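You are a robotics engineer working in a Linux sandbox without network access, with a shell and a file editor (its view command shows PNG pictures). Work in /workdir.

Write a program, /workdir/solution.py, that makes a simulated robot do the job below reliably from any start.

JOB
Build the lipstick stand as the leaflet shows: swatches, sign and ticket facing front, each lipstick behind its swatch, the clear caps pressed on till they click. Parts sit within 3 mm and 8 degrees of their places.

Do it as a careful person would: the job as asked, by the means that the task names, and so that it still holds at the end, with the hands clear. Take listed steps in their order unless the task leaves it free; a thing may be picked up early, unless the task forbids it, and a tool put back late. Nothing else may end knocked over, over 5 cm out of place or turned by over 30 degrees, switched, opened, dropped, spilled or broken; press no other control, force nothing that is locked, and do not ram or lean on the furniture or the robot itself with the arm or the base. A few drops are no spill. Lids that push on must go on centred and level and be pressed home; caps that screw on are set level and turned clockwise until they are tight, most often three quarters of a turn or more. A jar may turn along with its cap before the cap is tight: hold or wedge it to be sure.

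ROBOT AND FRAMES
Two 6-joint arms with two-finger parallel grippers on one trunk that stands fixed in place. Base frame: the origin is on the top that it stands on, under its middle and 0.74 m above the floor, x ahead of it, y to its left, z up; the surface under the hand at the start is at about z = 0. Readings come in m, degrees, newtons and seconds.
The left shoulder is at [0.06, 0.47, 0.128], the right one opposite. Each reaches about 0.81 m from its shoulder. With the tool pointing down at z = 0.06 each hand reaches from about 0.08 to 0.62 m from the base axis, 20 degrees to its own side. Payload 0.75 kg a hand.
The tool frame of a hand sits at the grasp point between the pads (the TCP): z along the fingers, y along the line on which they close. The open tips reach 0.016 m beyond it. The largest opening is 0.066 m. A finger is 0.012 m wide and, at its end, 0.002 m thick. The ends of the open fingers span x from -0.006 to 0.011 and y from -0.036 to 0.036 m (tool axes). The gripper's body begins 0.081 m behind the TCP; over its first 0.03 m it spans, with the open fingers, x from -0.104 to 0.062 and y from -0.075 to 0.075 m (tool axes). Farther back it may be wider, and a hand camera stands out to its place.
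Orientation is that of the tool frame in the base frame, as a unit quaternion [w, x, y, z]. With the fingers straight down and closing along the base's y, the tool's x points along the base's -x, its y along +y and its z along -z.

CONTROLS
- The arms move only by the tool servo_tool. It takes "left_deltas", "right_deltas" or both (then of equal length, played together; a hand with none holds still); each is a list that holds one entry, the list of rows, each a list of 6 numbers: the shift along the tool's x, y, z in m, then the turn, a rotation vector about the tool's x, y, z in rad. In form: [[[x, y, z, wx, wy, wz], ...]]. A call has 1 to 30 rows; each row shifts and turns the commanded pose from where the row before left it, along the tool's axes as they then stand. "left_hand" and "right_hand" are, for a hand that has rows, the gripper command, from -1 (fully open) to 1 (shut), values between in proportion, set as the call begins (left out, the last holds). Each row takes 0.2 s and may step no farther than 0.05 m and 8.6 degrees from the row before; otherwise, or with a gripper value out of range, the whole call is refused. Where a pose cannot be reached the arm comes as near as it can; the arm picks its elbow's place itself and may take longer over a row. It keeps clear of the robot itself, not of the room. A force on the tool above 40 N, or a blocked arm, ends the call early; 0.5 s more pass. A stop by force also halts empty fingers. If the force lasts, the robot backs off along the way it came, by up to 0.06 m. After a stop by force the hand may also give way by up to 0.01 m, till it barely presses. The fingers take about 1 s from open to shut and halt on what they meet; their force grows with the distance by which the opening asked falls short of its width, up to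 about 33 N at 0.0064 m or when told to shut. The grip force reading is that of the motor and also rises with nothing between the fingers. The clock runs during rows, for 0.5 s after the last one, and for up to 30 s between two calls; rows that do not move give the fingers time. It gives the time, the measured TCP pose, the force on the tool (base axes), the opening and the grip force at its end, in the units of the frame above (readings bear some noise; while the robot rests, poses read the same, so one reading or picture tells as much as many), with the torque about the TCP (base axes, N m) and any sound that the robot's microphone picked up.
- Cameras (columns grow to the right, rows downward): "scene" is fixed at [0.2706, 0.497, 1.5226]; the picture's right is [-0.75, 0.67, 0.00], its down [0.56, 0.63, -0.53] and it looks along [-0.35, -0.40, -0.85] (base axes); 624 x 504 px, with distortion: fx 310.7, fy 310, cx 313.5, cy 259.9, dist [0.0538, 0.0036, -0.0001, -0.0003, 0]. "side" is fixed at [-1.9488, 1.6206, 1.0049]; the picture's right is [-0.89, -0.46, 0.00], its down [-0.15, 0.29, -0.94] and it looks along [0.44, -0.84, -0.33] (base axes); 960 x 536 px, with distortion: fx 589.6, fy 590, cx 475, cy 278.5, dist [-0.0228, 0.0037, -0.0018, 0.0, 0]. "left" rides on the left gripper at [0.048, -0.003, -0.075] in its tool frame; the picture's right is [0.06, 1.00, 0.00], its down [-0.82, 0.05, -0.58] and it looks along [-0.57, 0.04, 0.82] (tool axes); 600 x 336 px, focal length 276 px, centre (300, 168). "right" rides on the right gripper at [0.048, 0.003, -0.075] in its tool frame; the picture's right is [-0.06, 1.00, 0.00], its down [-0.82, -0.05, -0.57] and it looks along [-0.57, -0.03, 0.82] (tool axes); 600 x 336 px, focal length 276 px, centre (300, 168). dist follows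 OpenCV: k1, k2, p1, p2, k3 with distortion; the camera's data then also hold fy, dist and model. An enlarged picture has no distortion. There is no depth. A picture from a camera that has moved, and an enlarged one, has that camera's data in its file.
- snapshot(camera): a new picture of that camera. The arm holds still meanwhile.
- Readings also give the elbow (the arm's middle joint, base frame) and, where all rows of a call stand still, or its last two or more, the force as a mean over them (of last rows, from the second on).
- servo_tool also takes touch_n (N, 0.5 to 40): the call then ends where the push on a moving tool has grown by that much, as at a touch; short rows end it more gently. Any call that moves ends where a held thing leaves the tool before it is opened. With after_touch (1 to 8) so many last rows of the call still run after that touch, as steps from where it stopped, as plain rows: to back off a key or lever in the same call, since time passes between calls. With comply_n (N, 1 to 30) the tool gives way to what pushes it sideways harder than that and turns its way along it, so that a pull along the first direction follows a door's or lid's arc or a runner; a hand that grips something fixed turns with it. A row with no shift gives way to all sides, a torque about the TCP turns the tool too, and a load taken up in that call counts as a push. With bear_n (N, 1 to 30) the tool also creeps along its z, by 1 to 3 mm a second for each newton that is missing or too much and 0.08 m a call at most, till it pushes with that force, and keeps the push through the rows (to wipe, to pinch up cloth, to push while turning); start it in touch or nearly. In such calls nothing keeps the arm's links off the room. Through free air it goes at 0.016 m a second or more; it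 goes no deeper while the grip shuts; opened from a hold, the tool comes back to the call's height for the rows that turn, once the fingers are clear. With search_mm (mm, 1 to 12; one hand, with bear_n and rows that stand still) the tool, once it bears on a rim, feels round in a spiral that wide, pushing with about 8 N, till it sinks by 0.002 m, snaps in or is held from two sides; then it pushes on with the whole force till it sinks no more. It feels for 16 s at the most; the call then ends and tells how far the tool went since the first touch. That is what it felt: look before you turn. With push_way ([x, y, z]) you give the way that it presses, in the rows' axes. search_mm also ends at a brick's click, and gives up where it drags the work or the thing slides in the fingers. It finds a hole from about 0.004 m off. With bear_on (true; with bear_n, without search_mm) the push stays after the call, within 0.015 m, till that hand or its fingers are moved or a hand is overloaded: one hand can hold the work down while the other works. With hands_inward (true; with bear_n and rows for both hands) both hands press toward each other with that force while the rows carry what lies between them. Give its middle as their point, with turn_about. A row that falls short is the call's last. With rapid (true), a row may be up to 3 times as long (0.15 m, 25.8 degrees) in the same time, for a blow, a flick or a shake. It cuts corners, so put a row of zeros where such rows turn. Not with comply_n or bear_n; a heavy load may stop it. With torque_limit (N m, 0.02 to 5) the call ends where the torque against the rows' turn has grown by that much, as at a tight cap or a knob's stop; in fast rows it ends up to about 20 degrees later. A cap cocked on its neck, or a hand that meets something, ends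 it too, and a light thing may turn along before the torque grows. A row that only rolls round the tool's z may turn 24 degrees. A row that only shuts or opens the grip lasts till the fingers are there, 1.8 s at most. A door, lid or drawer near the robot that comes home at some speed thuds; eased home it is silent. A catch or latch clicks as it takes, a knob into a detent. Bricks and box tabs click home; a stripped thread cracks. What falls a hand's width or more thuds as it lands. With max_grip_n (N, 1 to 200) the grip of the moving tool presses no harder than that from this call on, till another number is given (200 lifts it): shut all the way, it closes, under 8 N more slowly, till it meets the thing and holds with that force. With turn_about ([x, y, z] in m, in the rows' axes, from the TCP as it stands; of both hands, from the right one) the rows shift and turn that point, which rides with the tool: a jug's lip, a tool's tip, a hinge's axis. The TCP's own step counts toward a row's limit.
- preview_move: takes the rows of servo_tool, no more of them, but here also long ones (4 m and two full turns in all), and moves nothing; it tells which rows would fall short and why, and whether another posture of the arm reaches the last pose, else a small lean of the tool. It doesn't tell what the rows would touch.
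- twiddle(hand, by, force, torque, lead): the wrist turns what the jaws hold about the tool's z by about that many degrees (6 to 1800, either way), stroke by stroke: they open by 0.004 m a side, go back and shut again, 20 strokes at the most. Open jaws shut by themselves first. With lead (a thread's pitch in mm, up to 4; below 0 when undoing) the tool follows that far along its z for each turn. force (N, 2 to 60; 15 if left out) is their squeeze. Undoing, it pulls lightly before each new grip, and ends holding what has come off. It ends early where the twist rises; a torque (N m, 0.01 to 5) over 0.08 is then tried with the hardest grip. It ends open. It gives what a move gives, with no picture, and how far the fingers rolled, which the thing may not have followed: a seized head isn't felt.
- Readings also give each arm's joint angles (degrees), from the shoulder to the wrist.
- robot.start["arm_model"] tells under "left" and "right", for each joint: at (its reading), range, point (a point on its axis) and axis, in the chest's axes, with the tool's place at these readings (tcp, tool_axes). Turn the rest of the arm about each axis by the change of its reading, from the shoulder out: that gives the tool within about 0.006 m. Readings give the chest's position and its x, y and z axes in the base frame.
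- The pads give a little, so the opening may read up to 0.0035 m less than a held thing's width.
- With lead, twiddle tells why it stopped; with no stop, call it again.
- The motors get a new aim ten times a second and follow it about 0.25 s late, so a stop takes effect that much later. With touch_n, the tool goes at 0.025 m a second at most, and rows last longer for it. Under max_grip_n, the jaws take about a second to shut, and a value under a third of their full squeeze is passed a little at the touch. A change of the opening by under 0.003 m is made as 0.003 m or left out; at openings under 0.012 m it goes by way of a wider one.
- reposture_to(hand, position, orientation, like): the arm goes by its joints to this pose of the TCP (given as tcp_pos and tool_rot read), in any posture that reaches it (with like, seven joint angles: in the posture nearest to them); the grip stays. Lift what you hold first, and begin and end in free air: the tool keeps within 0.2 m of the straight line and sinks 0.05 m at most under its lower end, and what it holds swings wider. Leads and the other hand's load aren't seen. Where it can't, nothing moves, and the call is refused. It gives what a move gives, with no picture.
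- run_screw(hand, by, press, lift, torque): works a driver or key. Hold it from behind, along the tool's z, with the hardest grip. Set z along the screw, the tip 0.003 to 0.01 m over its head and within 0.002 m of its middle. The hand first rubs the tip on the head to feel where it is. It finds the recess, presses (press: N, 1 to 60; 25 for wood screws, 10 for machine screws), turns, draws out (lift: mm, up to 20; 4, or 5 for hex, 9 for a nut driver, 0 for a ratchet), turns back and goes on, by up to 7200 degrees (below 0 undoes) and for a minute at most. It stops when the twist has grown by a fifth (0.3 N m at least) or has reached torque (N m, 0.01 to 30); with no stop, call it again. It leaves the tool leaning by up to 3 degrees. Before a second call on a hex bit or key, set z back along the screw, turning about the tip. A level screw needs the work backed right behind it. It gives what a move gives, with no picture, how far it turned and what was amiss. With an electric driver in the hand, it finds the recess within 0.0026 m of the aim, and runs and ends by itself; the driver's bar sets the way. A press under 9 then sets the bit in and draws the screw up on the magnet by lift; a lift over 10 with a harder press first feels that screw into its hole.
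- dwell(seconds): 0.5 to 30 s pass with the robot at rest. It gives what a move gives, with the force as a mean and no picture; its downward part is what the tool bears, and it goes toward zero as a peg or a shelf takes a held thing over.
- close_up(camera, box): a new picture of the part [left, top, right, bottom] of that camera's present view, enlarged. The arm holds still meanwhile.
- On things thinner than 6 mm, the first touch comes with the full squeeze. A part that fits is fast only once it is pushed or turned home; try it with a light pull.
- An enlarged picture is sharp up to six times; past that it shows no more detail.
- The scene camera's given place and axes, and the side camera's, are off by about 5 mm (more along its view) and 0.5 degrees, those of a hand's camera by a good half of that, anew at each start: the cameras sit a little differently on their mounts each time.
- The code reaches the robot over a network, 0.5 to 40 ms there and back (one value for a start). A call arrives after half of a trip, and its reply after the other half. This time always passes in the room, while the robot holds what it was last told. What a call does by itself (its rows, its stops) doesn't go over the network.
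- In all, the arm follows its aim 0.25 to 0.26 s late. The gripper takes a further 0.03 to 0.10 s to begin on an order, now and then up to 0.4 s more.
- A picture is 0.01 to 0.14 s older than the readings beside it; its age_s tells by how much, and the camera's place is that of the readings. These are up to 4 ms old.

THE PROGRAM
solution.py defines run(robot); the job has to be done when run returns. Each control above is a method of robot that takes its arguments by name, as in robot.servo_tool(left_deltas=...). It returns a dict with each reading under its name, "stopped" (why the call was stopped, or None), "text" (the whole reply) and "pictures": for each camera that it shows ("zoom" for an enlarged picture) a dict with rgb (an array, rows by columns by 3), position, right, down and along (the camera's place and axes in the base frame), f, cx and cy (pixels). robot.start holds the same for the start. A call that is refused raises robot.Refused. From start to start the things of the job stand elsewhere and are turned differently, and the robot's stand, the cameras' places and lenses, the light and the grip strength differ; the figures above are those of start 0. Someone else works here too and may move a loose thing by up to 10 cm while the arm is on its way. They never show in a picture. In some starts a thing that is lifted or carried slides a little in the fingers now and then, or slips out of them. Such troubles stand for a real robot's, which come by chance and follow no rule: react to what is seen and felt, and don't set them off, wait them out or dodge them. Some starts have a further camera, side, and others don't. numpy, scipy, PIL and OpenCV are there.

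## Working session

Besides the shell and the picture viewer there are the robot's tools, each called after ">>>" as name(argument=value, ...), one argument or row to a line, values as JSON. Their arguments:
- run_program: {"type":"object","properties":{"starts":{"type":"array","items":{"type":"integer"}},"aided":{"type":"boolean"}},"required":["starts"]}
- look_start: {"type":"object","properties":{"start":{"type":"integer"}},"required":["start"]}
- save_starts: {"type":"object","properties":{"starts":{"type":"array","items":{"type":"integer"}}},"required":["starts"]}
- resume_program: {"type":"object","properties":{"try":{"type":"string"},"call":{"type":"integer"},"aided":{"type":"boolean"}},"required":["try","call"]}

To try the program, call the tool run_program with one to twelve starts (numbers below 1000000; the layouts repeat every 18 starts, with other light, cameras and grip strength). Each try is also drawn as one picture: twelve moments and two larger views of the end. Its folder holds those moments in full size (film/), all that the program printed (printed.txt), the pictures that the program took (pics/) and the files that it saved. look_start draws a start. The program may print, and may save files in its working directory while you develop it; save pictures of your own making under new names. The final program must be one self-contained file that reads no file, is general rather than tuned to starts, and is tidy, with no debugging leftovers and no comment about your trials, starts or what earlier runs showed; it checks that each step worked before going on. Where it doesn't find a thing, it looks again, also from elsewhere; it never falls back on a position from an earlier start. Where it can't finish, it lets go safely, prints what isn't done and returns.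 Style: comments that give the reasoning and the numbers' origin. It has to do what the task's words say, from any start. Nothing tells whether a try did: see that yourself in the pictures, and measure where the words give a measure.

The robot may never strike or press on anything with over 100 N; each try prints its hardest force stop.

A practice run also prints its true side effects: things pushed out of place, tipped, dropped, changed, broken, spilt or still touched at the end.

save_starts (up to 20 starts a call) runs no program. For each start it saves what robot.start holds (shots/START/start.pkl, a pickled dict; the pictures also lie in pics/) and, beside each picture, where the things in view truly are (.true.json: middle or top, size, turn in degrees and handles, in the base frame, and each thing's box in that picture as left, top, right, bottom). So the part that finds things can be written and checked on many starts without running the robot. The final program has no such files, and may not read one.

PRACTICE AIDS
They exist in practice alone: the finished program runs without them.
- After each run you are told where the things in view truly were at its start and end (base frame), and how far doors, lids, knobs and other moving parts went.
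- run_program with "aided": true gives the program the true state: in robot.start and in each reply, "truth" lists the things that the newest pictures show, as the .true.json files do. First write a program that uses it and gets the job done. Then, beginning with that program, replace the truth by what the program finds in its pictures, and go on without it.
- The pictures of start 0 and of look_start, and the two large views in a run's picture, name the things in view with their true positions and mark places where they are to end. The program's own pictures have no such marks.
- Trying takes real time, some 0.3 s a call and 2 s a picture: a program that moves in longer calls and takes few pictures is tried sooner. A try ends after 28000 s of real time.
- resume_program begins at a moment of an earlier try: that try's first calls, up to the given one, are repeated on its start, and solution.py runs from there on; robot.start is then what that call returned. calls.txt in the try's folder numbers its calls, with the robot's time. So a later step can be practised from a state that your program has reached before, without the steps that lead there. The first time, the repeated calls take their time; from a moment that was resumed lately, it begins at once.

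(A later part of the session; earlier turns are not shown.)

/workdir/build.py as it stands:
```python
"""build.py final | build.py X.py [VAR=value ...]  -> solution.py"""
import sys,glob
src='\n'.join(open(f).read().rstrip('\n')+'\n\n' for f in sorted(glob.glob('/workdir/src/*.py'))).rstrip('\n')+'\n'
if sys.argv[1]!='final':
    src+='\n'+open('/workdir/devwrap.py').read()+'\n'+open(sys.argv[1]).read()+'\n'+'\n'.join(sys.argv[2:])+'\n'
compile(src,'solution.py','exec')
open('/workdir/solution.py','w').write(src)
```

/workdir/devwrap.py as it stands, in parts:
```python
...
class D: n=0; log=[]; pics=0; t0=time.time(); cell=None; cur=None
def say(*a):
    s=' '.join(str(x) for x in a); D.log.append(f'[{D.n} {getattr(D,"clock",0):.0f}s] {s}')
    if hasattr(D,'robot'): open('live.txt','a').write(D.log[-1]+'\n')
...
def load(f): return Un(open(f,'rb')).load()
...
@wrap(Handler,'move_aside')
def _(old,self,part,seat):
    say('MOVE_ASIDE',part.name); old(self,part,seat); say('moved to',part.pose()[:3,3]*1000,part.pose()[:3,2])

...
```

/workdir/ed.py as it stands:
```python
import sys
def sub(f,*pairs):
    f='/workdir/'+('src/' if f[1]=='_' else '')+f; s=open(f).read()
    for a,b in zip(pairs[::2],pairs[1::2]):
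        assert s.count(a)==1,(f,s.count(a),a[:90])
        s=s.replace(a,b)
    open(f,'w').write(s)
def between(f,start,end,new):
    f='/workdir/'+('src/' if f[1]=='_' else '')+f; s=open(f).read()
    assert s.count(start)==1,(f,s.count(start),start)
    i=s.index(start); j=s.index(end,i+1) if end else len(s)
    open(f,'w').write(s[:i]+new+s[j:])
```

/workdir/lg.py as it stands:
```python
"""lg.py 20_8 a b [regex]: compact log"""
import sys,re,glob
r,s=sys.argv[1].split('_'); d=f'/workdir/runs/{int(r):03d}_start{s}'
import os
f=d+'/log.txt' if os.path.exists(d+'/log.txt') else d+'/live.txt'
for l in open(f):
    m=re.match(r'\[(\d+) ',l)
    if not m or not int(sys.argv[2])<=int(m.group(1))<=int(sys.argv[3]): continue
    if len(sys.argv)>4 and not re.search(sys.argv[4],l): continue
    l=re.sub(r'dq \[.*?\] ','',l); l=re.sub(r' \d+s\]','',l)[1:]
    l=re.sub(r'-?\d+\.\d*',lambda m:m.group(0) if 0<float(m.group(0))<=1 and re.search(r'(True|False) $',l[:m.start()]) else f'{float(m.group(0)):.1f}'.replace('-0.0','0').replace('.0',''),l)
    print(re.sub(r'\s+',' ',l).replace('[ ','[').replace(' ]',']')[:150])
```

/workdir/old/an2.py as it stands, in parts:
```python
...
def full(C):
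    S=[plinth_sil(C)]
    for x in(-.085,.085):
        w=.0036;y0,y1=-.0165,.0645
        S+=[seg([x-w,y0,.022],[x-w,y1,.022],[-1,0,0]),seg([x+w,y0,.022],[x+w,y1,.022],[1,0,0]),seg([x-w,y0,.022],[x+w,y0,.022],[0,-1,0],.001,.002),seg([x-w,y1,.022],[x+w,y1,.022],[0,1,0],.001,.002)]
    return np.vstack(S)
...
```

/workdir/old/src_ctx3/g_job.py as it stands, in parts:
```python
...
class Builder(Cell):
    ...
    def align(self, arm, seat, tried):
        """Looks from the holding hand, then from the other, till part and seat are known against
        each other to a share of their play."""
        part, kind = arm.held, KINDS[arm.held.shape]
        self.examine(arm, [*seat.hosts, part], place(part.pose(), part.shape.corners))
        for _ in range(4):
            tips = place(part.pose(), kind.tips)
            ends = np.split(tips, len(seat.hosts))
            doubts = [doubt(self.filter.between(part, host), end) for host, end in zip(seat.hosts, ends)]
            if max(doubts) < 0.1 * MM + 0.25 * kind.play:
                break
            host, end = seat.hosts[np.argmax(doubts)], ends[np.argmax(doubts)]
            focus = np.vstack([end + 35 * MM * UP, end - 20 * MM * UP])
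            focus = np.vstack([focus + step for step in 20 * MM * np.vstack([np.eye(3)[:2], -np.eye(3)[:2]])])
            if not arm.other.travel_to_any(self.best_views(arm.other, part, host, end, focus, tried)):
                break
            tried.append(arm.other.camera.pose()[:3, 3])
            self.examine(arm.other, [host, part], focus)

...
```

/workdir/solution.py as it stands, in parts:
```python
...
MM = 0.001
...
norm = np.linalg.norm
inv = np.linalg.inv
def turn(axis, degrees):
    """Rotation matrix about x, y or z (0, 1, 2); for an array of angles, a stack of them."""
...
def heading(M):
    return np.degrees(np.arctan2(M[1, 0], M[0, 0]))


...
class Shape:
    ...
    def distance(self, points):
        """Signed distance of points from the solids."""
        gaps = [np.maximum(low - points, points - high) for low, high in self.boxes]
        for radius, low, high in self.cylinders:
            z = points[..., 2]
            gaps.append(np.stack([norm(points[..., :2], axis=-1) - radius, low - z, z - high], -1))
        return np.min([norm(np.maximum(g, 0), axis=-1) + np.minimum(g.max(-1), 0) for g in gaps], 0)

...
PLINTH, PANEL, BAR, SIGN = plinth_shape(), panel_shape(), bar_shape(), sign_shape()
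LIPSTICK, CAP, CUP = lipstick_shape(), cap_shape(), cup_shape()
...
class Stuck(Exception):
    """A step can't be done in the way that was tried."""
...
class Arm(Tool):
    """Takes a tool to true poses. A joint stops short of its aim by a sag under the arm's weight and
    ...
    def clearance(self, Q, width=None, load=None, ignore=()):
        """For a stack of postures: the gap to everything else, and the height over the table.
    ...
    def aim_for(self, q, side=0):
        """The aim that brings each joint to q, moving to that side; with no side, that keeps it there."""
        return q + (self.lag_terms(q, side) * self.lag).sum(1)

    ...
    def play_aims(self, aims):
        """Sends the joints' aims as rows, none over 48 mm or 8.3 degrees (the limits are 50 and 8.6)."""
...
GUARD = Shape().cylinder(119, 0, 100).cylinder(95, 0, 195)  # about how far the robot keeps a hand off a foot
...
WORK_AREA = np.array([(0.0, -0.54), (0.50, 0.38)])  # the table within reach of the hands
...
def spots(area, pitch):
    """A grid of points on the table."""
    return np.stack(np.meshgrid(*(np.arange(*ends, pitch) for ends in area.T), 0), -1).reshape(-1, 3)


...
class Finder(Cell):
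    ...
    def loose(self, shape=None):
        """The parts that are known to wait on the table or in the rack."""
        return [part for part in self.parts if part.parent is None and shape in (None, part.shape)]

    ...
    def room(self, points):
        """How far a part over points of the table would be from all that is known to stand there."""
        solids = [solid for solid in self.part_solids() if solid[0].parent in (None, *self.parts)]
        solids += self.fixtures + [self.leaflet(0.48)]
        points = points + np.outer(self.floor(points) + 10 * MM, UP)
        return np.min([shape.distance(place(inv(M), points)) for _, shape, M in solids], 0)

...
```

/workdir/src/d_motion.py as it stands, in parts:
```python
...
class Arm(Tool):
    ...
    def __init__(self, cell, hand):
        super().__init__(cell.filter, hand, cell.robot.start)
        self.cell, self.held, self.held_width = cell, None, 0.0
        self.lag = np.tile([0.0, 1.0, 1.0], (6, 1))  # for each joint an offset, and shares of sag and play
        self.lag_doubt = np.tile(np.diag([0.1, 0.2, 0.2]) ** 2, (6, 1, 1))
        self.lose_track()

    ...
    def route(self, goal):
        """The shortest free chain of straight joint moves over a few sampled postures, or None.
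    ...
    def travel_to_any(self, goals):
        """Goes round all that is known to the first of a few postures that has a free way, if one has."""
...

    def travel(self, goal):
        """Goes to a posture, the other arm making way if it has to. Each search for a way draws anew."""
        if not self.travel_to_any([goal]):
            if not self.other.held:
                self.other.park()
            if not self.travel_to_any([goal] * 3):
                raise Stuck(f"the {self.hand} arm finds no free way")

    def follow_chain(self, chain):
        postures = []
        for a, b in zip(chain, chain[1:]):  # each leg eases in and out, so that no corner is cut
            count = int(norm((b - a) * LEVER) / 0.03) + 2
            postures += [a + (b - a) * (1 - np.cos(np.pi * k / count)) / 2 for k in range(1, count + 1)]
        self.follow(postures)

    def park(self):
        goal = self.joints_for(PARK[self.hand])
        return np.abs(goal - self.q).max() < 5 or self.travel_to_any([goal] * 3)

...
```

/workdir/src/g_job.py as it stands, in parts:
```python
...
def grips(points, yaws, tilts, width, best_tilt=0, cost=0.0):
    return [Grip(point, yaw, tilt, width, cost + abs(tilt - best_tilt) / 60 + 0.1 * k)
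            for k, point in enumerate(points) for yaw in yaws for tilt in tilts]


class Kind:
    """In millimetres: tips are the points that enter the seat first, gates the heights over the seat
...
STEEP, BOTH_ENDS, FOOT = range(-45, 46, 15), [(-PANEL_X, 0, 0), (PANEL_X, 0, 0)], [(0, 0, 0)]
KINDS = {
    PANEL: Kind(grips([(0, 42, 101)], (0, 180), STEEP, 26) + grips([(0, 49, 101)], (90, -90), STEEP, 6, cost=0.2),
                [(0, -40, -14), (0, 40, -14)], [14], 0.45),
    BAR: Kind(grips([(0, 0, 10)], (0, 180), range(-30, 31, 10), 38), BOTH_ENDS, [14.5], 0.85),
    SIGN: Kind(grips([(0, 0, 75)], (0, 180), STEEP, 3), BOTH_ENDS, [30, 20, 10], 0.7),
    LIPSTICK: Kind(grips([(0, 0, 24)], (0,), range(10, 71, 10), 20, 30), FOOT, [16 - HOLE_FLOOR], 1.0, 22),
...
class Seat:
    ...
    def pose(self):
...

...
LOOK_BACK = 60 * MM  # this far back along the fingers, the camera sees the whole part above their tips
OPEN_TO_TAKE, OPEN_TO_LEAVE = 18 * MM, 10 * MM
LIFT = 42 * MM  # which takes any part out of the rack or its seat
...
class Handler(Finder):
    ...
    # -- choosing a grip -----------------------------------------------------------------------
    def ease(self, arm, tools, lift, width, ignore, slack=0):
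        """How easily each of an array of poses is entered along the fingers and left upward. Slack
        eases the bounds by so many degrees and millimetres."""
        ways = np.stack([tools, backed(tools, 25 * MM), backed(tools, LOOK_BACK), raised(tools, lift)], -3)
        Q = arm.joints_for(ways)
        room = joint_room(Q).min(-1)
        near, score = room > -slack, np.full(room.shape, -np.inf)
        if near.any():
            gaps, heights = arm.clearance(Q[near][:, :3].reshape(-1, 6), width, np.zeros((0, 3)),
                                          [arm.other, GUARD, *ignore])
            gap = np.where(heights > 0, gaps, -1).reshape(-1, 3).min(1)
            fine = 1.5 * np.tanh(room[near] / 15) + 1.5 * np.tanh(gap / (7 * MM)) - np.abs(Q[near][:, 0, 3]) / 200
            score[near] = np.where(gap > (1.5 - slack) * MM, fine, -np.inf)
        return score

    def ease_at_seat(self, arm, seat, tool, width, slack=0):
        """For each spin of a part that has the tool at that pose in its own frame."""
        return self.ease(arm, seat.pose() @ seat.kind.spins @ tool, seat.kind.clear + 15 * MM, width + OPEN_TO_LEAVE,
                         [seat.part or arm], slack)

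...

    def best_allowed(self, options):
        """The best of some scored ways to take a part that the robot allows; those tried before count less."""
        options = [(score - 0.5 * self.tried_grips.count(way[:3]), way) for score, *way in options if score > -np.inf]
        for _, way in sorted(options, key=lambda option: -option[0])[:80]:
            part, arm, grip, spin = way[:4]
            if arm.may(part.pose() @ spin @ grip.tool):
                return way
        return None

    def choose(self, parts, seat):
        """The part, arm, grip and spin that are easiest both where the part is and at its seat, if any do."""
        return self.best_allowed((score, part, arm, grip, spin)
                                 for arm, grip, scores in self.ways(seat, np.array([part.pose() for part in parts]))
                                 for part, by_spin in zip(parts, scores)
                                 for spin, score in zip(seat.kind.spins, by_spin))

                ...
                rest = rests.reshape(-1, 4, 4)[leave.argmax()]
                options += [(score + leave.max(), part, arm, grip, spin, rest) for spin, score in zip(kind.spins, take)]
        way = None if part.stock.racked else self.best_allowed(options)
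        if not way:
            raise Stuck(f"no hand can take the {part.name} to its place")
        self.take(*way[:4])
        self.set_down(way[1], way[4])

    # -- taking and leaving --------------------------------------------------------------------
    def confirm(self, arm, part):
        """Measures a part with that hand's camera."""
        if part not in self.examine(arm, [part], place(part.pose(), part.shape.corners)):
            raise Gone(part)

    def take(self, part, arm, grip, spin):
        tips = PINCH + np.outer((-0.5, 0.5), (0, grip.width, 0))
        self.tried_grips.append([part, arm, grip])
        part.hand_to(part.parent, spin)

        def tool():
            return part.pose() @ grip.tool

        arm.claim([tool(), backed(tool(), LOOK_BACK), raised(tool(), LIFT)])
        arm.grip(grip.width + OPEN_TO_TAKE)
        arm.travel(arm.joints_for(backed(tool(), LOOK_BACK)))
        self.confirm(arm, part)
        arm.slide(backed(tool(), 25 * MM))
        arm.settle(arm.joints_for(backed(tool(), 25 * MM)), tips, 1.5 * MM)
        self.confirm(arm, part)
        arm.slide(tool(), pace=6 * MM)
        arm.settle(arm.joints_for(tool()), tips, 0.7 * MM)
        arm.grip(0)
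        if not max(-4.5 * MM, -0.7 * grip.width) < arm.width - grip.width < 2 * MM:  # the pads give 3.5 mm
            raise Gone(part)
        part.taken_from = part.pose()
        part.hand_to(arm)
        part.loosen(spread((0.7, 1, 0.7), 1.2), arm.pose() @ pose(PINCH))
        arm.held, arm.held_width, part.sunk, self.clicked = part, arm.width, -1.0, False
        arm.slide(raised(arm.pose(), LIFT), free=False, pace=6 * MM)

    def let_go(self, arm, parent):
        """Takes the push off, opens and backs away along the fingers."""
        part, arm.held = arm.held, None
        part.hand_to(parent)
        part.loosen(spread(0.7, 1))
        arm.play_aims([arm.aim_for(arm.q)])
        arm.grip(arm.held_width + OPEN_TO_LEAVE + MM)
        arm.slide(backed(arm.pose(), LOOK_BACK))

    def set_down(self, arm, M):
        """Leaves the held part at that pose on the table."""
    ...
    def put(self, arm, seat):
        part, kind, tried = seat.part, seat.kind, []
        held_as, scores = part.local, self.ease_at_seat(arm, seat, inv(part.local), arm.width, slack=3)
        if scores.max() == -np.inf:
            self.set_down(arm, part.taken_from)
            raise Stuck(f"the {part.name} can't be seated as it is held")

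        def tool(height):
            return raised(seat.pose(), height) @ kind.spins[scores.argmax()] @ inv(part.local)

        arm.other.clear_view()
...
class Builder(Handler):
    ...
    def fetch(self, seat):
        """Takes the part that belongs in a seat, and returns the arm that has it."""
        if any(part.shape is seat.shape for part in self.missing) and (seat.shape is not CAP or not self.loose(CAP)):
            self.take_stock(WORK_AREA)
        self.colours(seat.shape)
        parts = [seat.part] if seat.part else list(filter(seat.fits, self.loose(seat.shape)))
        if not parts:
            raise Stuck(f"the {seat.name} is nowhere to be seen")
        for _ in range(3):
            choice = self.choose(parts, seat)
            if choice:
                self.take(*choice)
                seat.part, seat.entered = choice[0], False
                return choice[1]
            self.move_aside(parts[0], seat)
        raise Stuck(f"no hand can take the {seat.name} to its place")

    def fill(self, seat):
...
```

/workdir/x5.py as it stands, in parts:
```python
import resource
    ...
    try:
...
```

>>> resume_program(
  try="034_start16",
  call=231,
  aided=true,
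)

```text
start 16: the program ran to its end; ended at 520 s after 13 calls; force stops 0; side effects: none; picture: runs/035_start16/film.png
truly, at the start (base frame, m): lipstick stand plinth middle [0.279, -0.006, 0.011], turned -94.0 degrees; stepped side panel middle [0.341, 0.21, 0.066], turned -90.0 degrees; stepped side panel middle [0.341, 0.15, 0.066], turned -90.0 degrees; pale swatch bar middle [0.369, -0.297, 0.008], turned -88.0 degrees; dark swatch bar middle [0.435, -0.322, 0.008], turned -85.0 degrees; header sign middle [0.453, 0.23, 0.047], turned -90.0 degrees; price ticket middle [0.336, 0.29, 0.028], turned -90.0 degrees; white swab cup middle [0.197, 0.154, 0.021], turned -58.0 degrees; grey swab cup middle [0.175, 0.233, 0.021], turned -103.0 degrees; beige lipstick middle [0.315, -0.294, 0.034], turned -94.0 degrees; pink lipstick middle [0.195, -0.149, 0.034], turned -94.0 degrees; orange lipstick middle [0.138, -0.373, 0.034], turned -72.0 degrees; red lipstick middle [0.27, -0.177, 0.034], turned -67.0 degrees; purple lipstick middle [0.268, -0.373, 0.034], turned -83.0 degrees; brown lipstick middle [0.159, -0.291, 0.034], turned -105.0 degrees; lipstick cap middle [0.121, -0.129, 0.022], turned -97.0 degrees
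truly, at the end (base frame, m): lipstick stand plinth middle [0.279, -0.006, 0.011], turned -94.0 degrees; stepped side panel middle [0.309, 0.077, 0.07], turned -94.0 degrees; stepped side panel middle [0.299, -0.092, 0.07], turned -94.0 degrees; pale swatch bar middle [0.27, -0.005, 0.046], turned -93.0 degrees; dark swatch bar middle [0.311, -0.008, 0.086], turned -93.0 degrees; header sign middle [0.448, 0.231, 0.046], turned -90.0 degrees; price ticket middle [0.336, 0.29, 0.028], turned -90.0 degrees; white swab cup middle [0.197, 0.154, 0.021], turned -58.0 degrees; grey swab cup middle [0.175, 0.233, 0.021], turned -103.0 degrees; beige lipstick middle [0.315, -0.294, 0.034], turned -94.0 degrees; pink lipstick middle [0.195, -0.149, 0.034], turned -94.0 degrees; orange lipstick middle [0.138, -0.373, 0.034], turned -72.0 degrees; red lipstick middle [0.27, -0.177, 0.034], turned -67.0 degrees; purple lipstick middle [0.268, -0.373, 0.034], turned -83.0 degrees; brown lipstick middle [0.159, -0.291, 0.034], turned -105.0 degrees; lipstick cap middle [0.121, -0.129, 0.022], turned -97.0 degrees
sign lean [ 0.26  0.85 57.29] tool err [-1.46 -0.71 -0.56  0.15 -0.03 -0.16]
1 [-0.83 -0.14  2.6 ] [ 0.18  0.03 -0.3 ] [-0.3, -1.2, -6.5] [-0.03, -0.04, 0.12] 2.2
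2 [-0.49 -0.3   8.3 ] [ 0.35  0.01 -0.34] [1.1, -0.1, -5.6] [-0.03, -0.11, 0.13] 2.2
3 [-0.44  0.05 14.85] [ 0.07  0.17 -0.17] [2.3, -1.4, -4.0] [-0.05, 0.16, -0.02] 2.2
4 [-0.29 -0.39 19.85] [0.24 0.08 0.13] [-0.2, -1.1, -5.0] [-0.08, -0.11, 0.08] 2.2
5 [-0.22 -0.31 24.47] [ 0.15 -0.03  0.07] [0.6, -0.6, -4.5] [-0.08, -0.14, 0.1] 2.2
6 [ 0.24 -0.65 28.9 ] [0.08 0.03 0.09] [1.0, -0.6, -5.6] [-0.07, -0.09, 0.12] 2.2
7 [-0.11 -0.6  34.1 ] [0.29 0.01 0.21] [0.3, -0.7, -5.2] [-0.07, -0.12, 0.11] 2.2
8 [-0.46 -0.64 40.13] [0.12 0.02 0.18] [0.6, -0.8, -4.6] [-0.08, -0.11, 0.09] 3.2
the left arm was stopped in row 1 (left hand): the held thing left the tool; the commanded pose is now the measured one
9 [-0.36 -0.63 40.64] [ 0.06 -0.07  0.28] [-1.3, 0.4, -1.1] [-0.02, -0.18, 0.11] 0.0
calls 244 pics 0 542s
```

```bash
cd /workdir && cat > t.py <<'E'
from ed import *
sub('g_job.py',
'''    BAR: Kind(grips([(0, 0, 10)], (0, 180), range(-30, 31, 10), 38), BOTH_ENDS, [14.5], 0.85),
''','''    BAR: Kind(grips([(0, 0, 10)], (0, 180), range(-30, 31, 10), 38)  # off its middle only past an obstacle
              + grips([(x, 0, 10) for x in (20, -20, 40, -40)], (0, 180), (-20, 0, 20), 38, cost=0.8),
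              BOTH_ENDS, [14.5], 0.85),
''',
'OPEN_TO_TAKE, OPEN_TO_LEAVE = 18 * MM, 10 * MM','OPEN_TO_TAKE, OPEN_TO_LEAVE = np.array([18, 8]) * MM, 10 * MM  # beyond its width; less next to a neighbour',
'''    def ease(self, arm, tools, lift, width, ignore, slack=0):
        """How easily each of an array of poses is entered along the fingers and left upward. Slack
        eases the bounds by so many degrees and millimetres."""
''','''    def ease(self, arm, tools, lift, widths, ignore, slack=0):
        """How easily each of an array of poses is entered along the fingers and left upward, at the best
        of those openings. Slack eases the bounds by so many degrees and millimetres."""
''',
'''            gaps, heights = arm.clearance(Q[near][:, :3].reshape(-1, 6), width, np.zeros((0, 3)),
                                          [arm.other, GUARD, *ignore])
            gap = np.where(heights > 0, gaps, -1).reshape(-1, 3).min(1)
''','''            entry, ignore = Q[near][:, :3].reshape(-1, 6), [arm.other, GUARD, *ignore]
            tests = [arm.clearance(entry, width, np.zeros((0, 3)), ignore) for width in np.atleast_1d(widths)]
            gap = np.max([np.where(heights > 0, gaps, -1).reshape(-1, 3).min(1) for gaps, heights in tests], 0)
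''')
between('g_job.py','    def ease_at_seat(','    def best_allowed(','''    def ease_at_seat(self, arm, seat, tool, width, ignore=(), slack=0):
        """For each spin of a part that has the tool at that pose in its own frame."""
        return self.ease(arm, seat.pose() @ seat.kind.spins @ tool, seat.kind.clear + 15 * MM, width + OPEN_TO_LEAVE,
                         [seat.part or arm, *ignore], slack)

    def ways(self, seat, poses, ignore=(), slack=0):
        """Each arm and grip that can fill a seat, and how easily from each of those poses at each spin."""
        for arm, grip in itertools.product(self.arms, seat.kind.grips):
            put = self.ease_at_seat(arm, seat, grip.tool, grip.width, ignore, slack).max() - grip.cost
            if put > -np.inf:
                tools = poses[:, None] @ seat.kind.spins @ grip.tool
                yield arm, grip, put + self.ease(arm, tools, LIFT, grip.width + OPEN_TO_TAKE, ignore, slack)

''')
between('g_job.py','    def choose(self, parts, seat):','    # -- taking and leaving','''    def choose(self, parts, seat, ignore=(), slack=0):
        """The part, arm, grip and spin that are easiest both where the part is and at its seat, if any do."""
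        ways = self.ways(seat, np.array([part.pose() for part in parts]), ignore, slack)
        return self.best_allowed((score, part, arm, grip, spin) for arm, grip, scores in ways
                                 for part, by_spin in zip(parts, scores)
                                 for spin, score in zip(seat.kind.spins, by_spin))

    def havens(self, part, resting, seat):
        """Some poses on the free table for a part that rests in that way, and how easily it would go
        on from each to its seat, if that is given."""
        free = spots(WORK_AREA, 0.02)
        free = free[(self.room(free) > 50 * MM) & (self.rack.distance(free) > 50 * MM)]
        poses = pose(self.rng.choice(free, 80), turn(2, self.rng.uniform(0, 360, 80))) @ resting
        onward = np.full(len(poses), -np.inf if seat else 0.0)
        for _, _, scores in self.ways(seat, poses, [part]) if seat else ():
            onward = np.maximum(onward, scores.max(1))
        best = np.argsort(-onward)[:15]
        return poses[best], onward[best]

    def move_aside(self, part, seat=None):
        """Sets a round part down at a better place; False if no hand can."""
        kind, options = KINDS[part.shape], []
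        rests, onward = map(np.concatenate, zip(*(self.havens(part, rest, seat) for rest, _ in part.stock.rests)))
        rests = rests[:, None] @ kind.spins
        for arm, grip in itertools.product(self.arms, kind.grips + kind.other_grips):
            take = self.ease(arm, part.pose() @ kind.spins @ grip.tool, LIFT, grip.width + OPEN_TO_TAKE, [])
            if take.max() > -np.inf:
                leave = onward[:, None] + self.ease(arm, rests @ grip.tool, LIFT, grip.width + OPEN_TO_LEAVE, [part])
                rest = rests.reshape(-1, 4, 4)[leave.argmax()]
                options += [(score + leave.max(), part, arm, grip, spin, rest) for spin, score in zip(kind.spins, take)]
        way = self.best_allowed(options)
        if way:
            self.take(*way[:4])
            self.set_down(way[1], way[4])
        return bool(way)

    def make_way(self, part, seat):
        """For a part that no hand can take straight to its seat, moves a small neighbour that is in
        the way, or else the part itself; False if neither can be done."""
        small = [other for other in self.loose() if KINDS.get(other.shape) and KINDS[other.shape].other_grips]
        for other in sorted(small, key=lambda one: norm((one.pose() - part.pose())[:3, 3]))[:4]:
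            if other is not part and self.choose([part], seat, [other]) and self.move_aside(other):
                return True
        return part in small and self.move_aside(part, seat)

''')
sub('g_job.py',
'''        arm.grip(grip.width + OPEN_TO_TAKE)
''','''        arm.grip(max(grip.width + OPEN_TO_TAKE, key=lambda width: self.ease(arm, tool()[None], LIFT, width, [], 9)))
''',
'''        arm.play_aims([arm.aim_for(arm.q)])
''','''        with contextlib.suppress(Stuck):  # the robot stops the first move after a part has slipped out
            arm.play_aims([arm.aim_for(arm.q)])
''',
'self.ease_at_seat(arm, seat, inv(part.local), arm.width, slack=3)','self.ease_at_seat(arm, seat, inv(part.local), arm.width, slack=5)',
'''        for _ in range(3):
            choice = self.choose(parts, seat)
            if choice:
                self.take(*choice)
                seat.part, seat.entered = choice[0], False
                return choice[1]
            self.move_aside(parts[0], seat)
        raise Stuck(f"no hand can take the {seat.name} to its place")
''','''        for _ in range(4):
            choice = self.choose(parts, seat)
            if choice or not any(self.make_way(part, seat) for part in parts):
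                break
        choice = choice or self.choose(parts, seat, slack=3)  # at worst a fingertip nudges a neighbour
        if not choice:
            raise Stuck(f"no hand can take the {seat.name} to its place")
        self.take(*choice)
        seat.part, seat.entered = choice[0], False
        return choice[1]
''')
sub('devwrap.py','''def _(old,self,part,seat):
    say('MOVE_ASIDE',part.name); old(self,part,seat); say('moved to',part.pose()[:3,3]*1000,part.pose()[:3,2])''','''def _(old,self,part,seat=None):
    t=time.time(); say('MOVE_ASIDE',part.name); D.pecks=getattr(D,'pecks','')+'M'; r=old(self,part,seat); say('moved',r,part.pose()[:3,3]*1000,part.pose()[:3,2],f't={time.time()-t:.0f}'); return r''')
E
python t.py && python build.py x5.py SAVE_PICS=True && cat > t.py <<'E'
from solution import *
import glob
Arm.may=lambda s,M:True
c,pic=load(sorted(glob.glob('runs/034_start26/p0*.pkl'))[-1])
seats=list(itertools.islice(c.seats(),3)); b=c.loose(BAR)[-1]
t=time.time(); r=c.choose([b],seats[2]); print(D.log[-1],r[2].tool[:3,3])
print([c.ease(r[1],(b.pose()@r[2].tool)[None],LIFT,w,[],9) for w in r[2].width+OPEN_TO_TAKE])
c,_,_=load('runs/034_start21/state_0760.pkl')
seat=list(itertools.islice(c.seats(),17))[16]; cap=c.loose(CAP)[0]
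Handler.take=lambda s,part,arm,g,spin:print('take',arm.hand,g.tool[:3,2],heading(spin))
def sd(s,arm,M): print('set',M[:3,3],M[:3,2]); cap.local=M
Handler.set_down=sd
for k in range(3):
    M=cap.local; print(c.make_way(cap,seat),D.log[-1]); c.choose([cap],seat); print(D.log[-1]); cap.local=M
E
python t.py
```

```text
[0 0s] choose bar [ 351.93 -311.95   -0.04] right toolz [ 0.  0. -1.] toolx [ 1. -0.  0.] w=38 spin 0 t=0.7 [-0.    0.    0.02]
[array([1.45]), array([2.25])]
take right [-0.87  0.    0.5 ] 90.0
set [ 0.31 -0.24  0.01] [ 0.37 -0.93  0.  ]
True [0 0s] moved True [ 312.13 -239.99   10.5 ] [ 0.37 -0.93  0.  ] t=12
[0 0s] choose cap [ 312.13 -239.99   10.5 ] right toolz [ 0.64  0.   -0.77] toolx [-0.77  0.   -0.64] w=21 spin 180 t=0.4
take right [-0.87  0.    0.5 ] 90.0
set [ 0.22 -0.29  0.01] [ 0.75 -0.67  0.  ]
True [0 0s] moved True [ 223.97 -285.67   10.5 ] [ 0.75 -0.67  0.  ] t=11
[0 0s] choose cap [ 223.97 -285.67   10.5 ] right toolz [ 0.64  0.   -0.77] toolx [-0.77  0.   -0.64] w=21 spin 180 t=0.2
take right [-0.87  0.    0.5 ] 90.0
set [ 0.23 -0.24  0.01] [ 0.51 -0.86  0.  ]
True [0 0s] moved True [ 229.12 -241.45   10.5 ] [ 0.51 -0.86  0.  ] t=11
[0 0s] choose cap [ 229.12 -241.45   10.5 ] right toolz [ 0.64  0.   -0.77] toolx [-0.77  0.   -0.64] w=21 spin 180 t=0.4
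```

```bash
cd /workdir && grep -h "route.*False" runs/034_start*/log.txt | awk '{print $1}' | uniq -c | wc -l; grep -c "route.*False" runs/034_start*/log.txt | tr '\n' ' '; n=$(grep "STEP 4" runs/034_start24/log.txt | sed 's/^\[\([0-9]*\).*/\1/'); python lg.py 34_24 $((n+10)) $((n+32)) | grep -v "fit \|settle" | cut -c1-140 | head -40; ls runs/034_start24/r0*
```

```text
19
runs/034_start15/log.txt:16 runs/034_start16/log.txt:2 runs/034_start17/log.txt:2 runs/034_start21/log.txt:3 runs/034_start24/log.txt:9 runs/034_start26/log.txt:0 runs/034_start29/log.txt:2 runs/034_start30/log.txt:1 runs/034_start32/log.txt:1 runs/034_start40/log.txt:1 242 slide left 7 mm [1 -0.5 -0.9] F [1.2, -1, -5.3] w=2 
243 grip right 66 -> 66 0 
244 follow_chain right 24 mm [0.7 1.3 0] F [4.6, 1.3, 2.7] w=66 
245 follow_chain left 19 mm [-0.9 0 -2] F [1, -0.5, 3] w=2 
246 slide left 1 mm [-0.5 -0.7 -0.8] F [7.2, -11.6, 2.1] w=2 
247 track left f=276 panel False 0 n=0 z=0 [0 0 0 0 0 0] 
247 track left f=276 panel True 0.80 n=35 z=0.6 [0.1 -0.4 0.1 0.1 0 -0.1] 
247 track left f=276 sign True 0.95 n=38 z=2.7 [0.1 5 -0.1 2.6 -0.1 0.8] 
247 best_views 51 doubt 2.3 t=0.4 
248 follow_chain right 27 mm [0.7 -0.9 1.2] F [-0.4, 0.8, 3.5] w=66 
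249 track right f=826 panel True 1.00 n=68 z=0.7 [0.5 0 -0.5 0 0 -0.1] 
249 track right f=826 panel False 0 n=0 z=0 [0 0 0 0 0 0] 
249 track right f=826 sign True 0.95 n=125 z=1.8 [0.1 -2.4 0.2 -1.8 1.4 0.8] 
249 best_views 151 doubt 1.9 t=0.7 
251 follow_chain right 31 mm [0.6 -2.6 -0.5] F [10.1, 8.1, 6.4] w=66 
252 track right f=746 panel True 0.89 n=18 z=1.2 [0 -1.8 -0.1 0.1 0 0.4] 
252 track right f=746 panel True 1.00 n=83 z=1.1 [0.1 -1.1 -0.1 -0.2 -0.2 -0.4] 
252 track right f=746 sign True 0.95 n=87 z=2.6 [0.1 -2.2 1.5 -0.8 -1.1 -1.4] 
252 best_views 56 doubt 3.3 t=0.3 
252 route right False t=1.1 [33.5 43.8 274.4 237.7] 
252 route right True t=2.2 [33.5 24.6 274.4 154.1] 
255 follow_chain right 55 mm [-0.7 1.1 3] F [0.8, 10.5, 1] w=66 
256 track right f=418 panel True 1.00 n=78 z=0.4 [0 0.2 0.2 0 0.1 -0.4] 
256 track right f=418 panel False 0 n=0 z=0 [0 0 0 0 0 0] 
256 track right f=418 sign True 0.93 n=130 z=1.2 [0.4 -1.5 -0.1 -0.9 0.7 1.1] 
256 route right False t=2.5 [25.7 43 157.2 274] 
256 route right False t=2.1 [25.7 43 157.2 274] 
256 route right False t=2.6 [25.7 43 157.2 274] 
256 TROUBLE sign the right arm can't make way 
257 slide left 6 mm [-0.2 -0.8 1.7] F [-5.8, 10.2, -6.4] w=2 
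257 route right False t=1.9 [25.7 43 156.8 274] 
257 route right False t=2.1 [25.7 43 156.8 274] 
257 route right True t=3 [25.7 43 156.8 274] 
259 follow_chain right 53 mm [0.9 0.3 -2.2] F [4.8, 0.3, 3.3] w=66 
260 follow_chain left 3 mm [-0.1 -0.2 0.6] F [7.9, -11.9, 3.3] w=2 
261 slide left 2 mm [0.2 -0.8 0.7] F [8, -12.4, 3.5] w=2 
262 track left f=276 panel False 0 n=0 z=0 [0 0 0 0 0 0] 
262 track left f=276 panel True 0.86 n=43 z=0.3 [0 0.3 0 0.1 0 0] 
262 track left f=276 sign True 0.97 n=34 z=0.8 [0.1 0.6 -0.1 0.4 -0.1 -0.4] 
262 best_views 55 doubt 1.6 t=0.4 
runs/034_start24/r0087.pkl
runs/034_start24/r0208.pkl
runs/034_start24/r0252.pkl
runs/034_start24/r0256.pkl
runs/034_start24/r0257.pkl
```

```bash
cd /workdir && cat > t.py <<'E'
from ed import *
sub('d_motion.py',
'''        self.cell, self.held, self.held_width = cell, None, 0.0
''','''        self.cell, self.held, self.held_width, self.trail = cell, None, 0.0, []
''',
'''    def travel(self, goal):
        """Goes to a posture, the other arm making way if it has to. Each search for a way draws anew."""
''','''    def reach(self, goal):
        """Seeks a way to a posture anew, backing out along the last way for as long as it finds none."""
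        trail = list(self.trail)
        while not self.travel_to_any([goal] * 3):
            if not (trail and self.travel_to_any([trail.pop()])):
                return False
        return True

    def travel(self, goal):
        """Goes to a posture, the other arm making way if it has to."""
''',
'''            if not self.travel_to_any([goal] * 3):
                raise''','''            if not self.reach(goal):
                raise''',
'''        postures = []
        for a, b in zip(chain, chain[1:]):''','''        postures, self.trail = [], chain[:-1]
        for a, b in zip(chain, chain[1:]):''',
'< 5 or self.travel_to_any([goal] * 3)','< 5 or self.reach(goal)')
open('devwrap.py','a').write('Arm.trail=[]\n')
E
python t.py && python build.py x5.py SAVE_PICS=True && cp -r src old/src_ctx9a; rm -rf runs/02[0-9]_start*/p0*.pkl runs/031_start*/p0*.pkl
```

```text
(no output)
```

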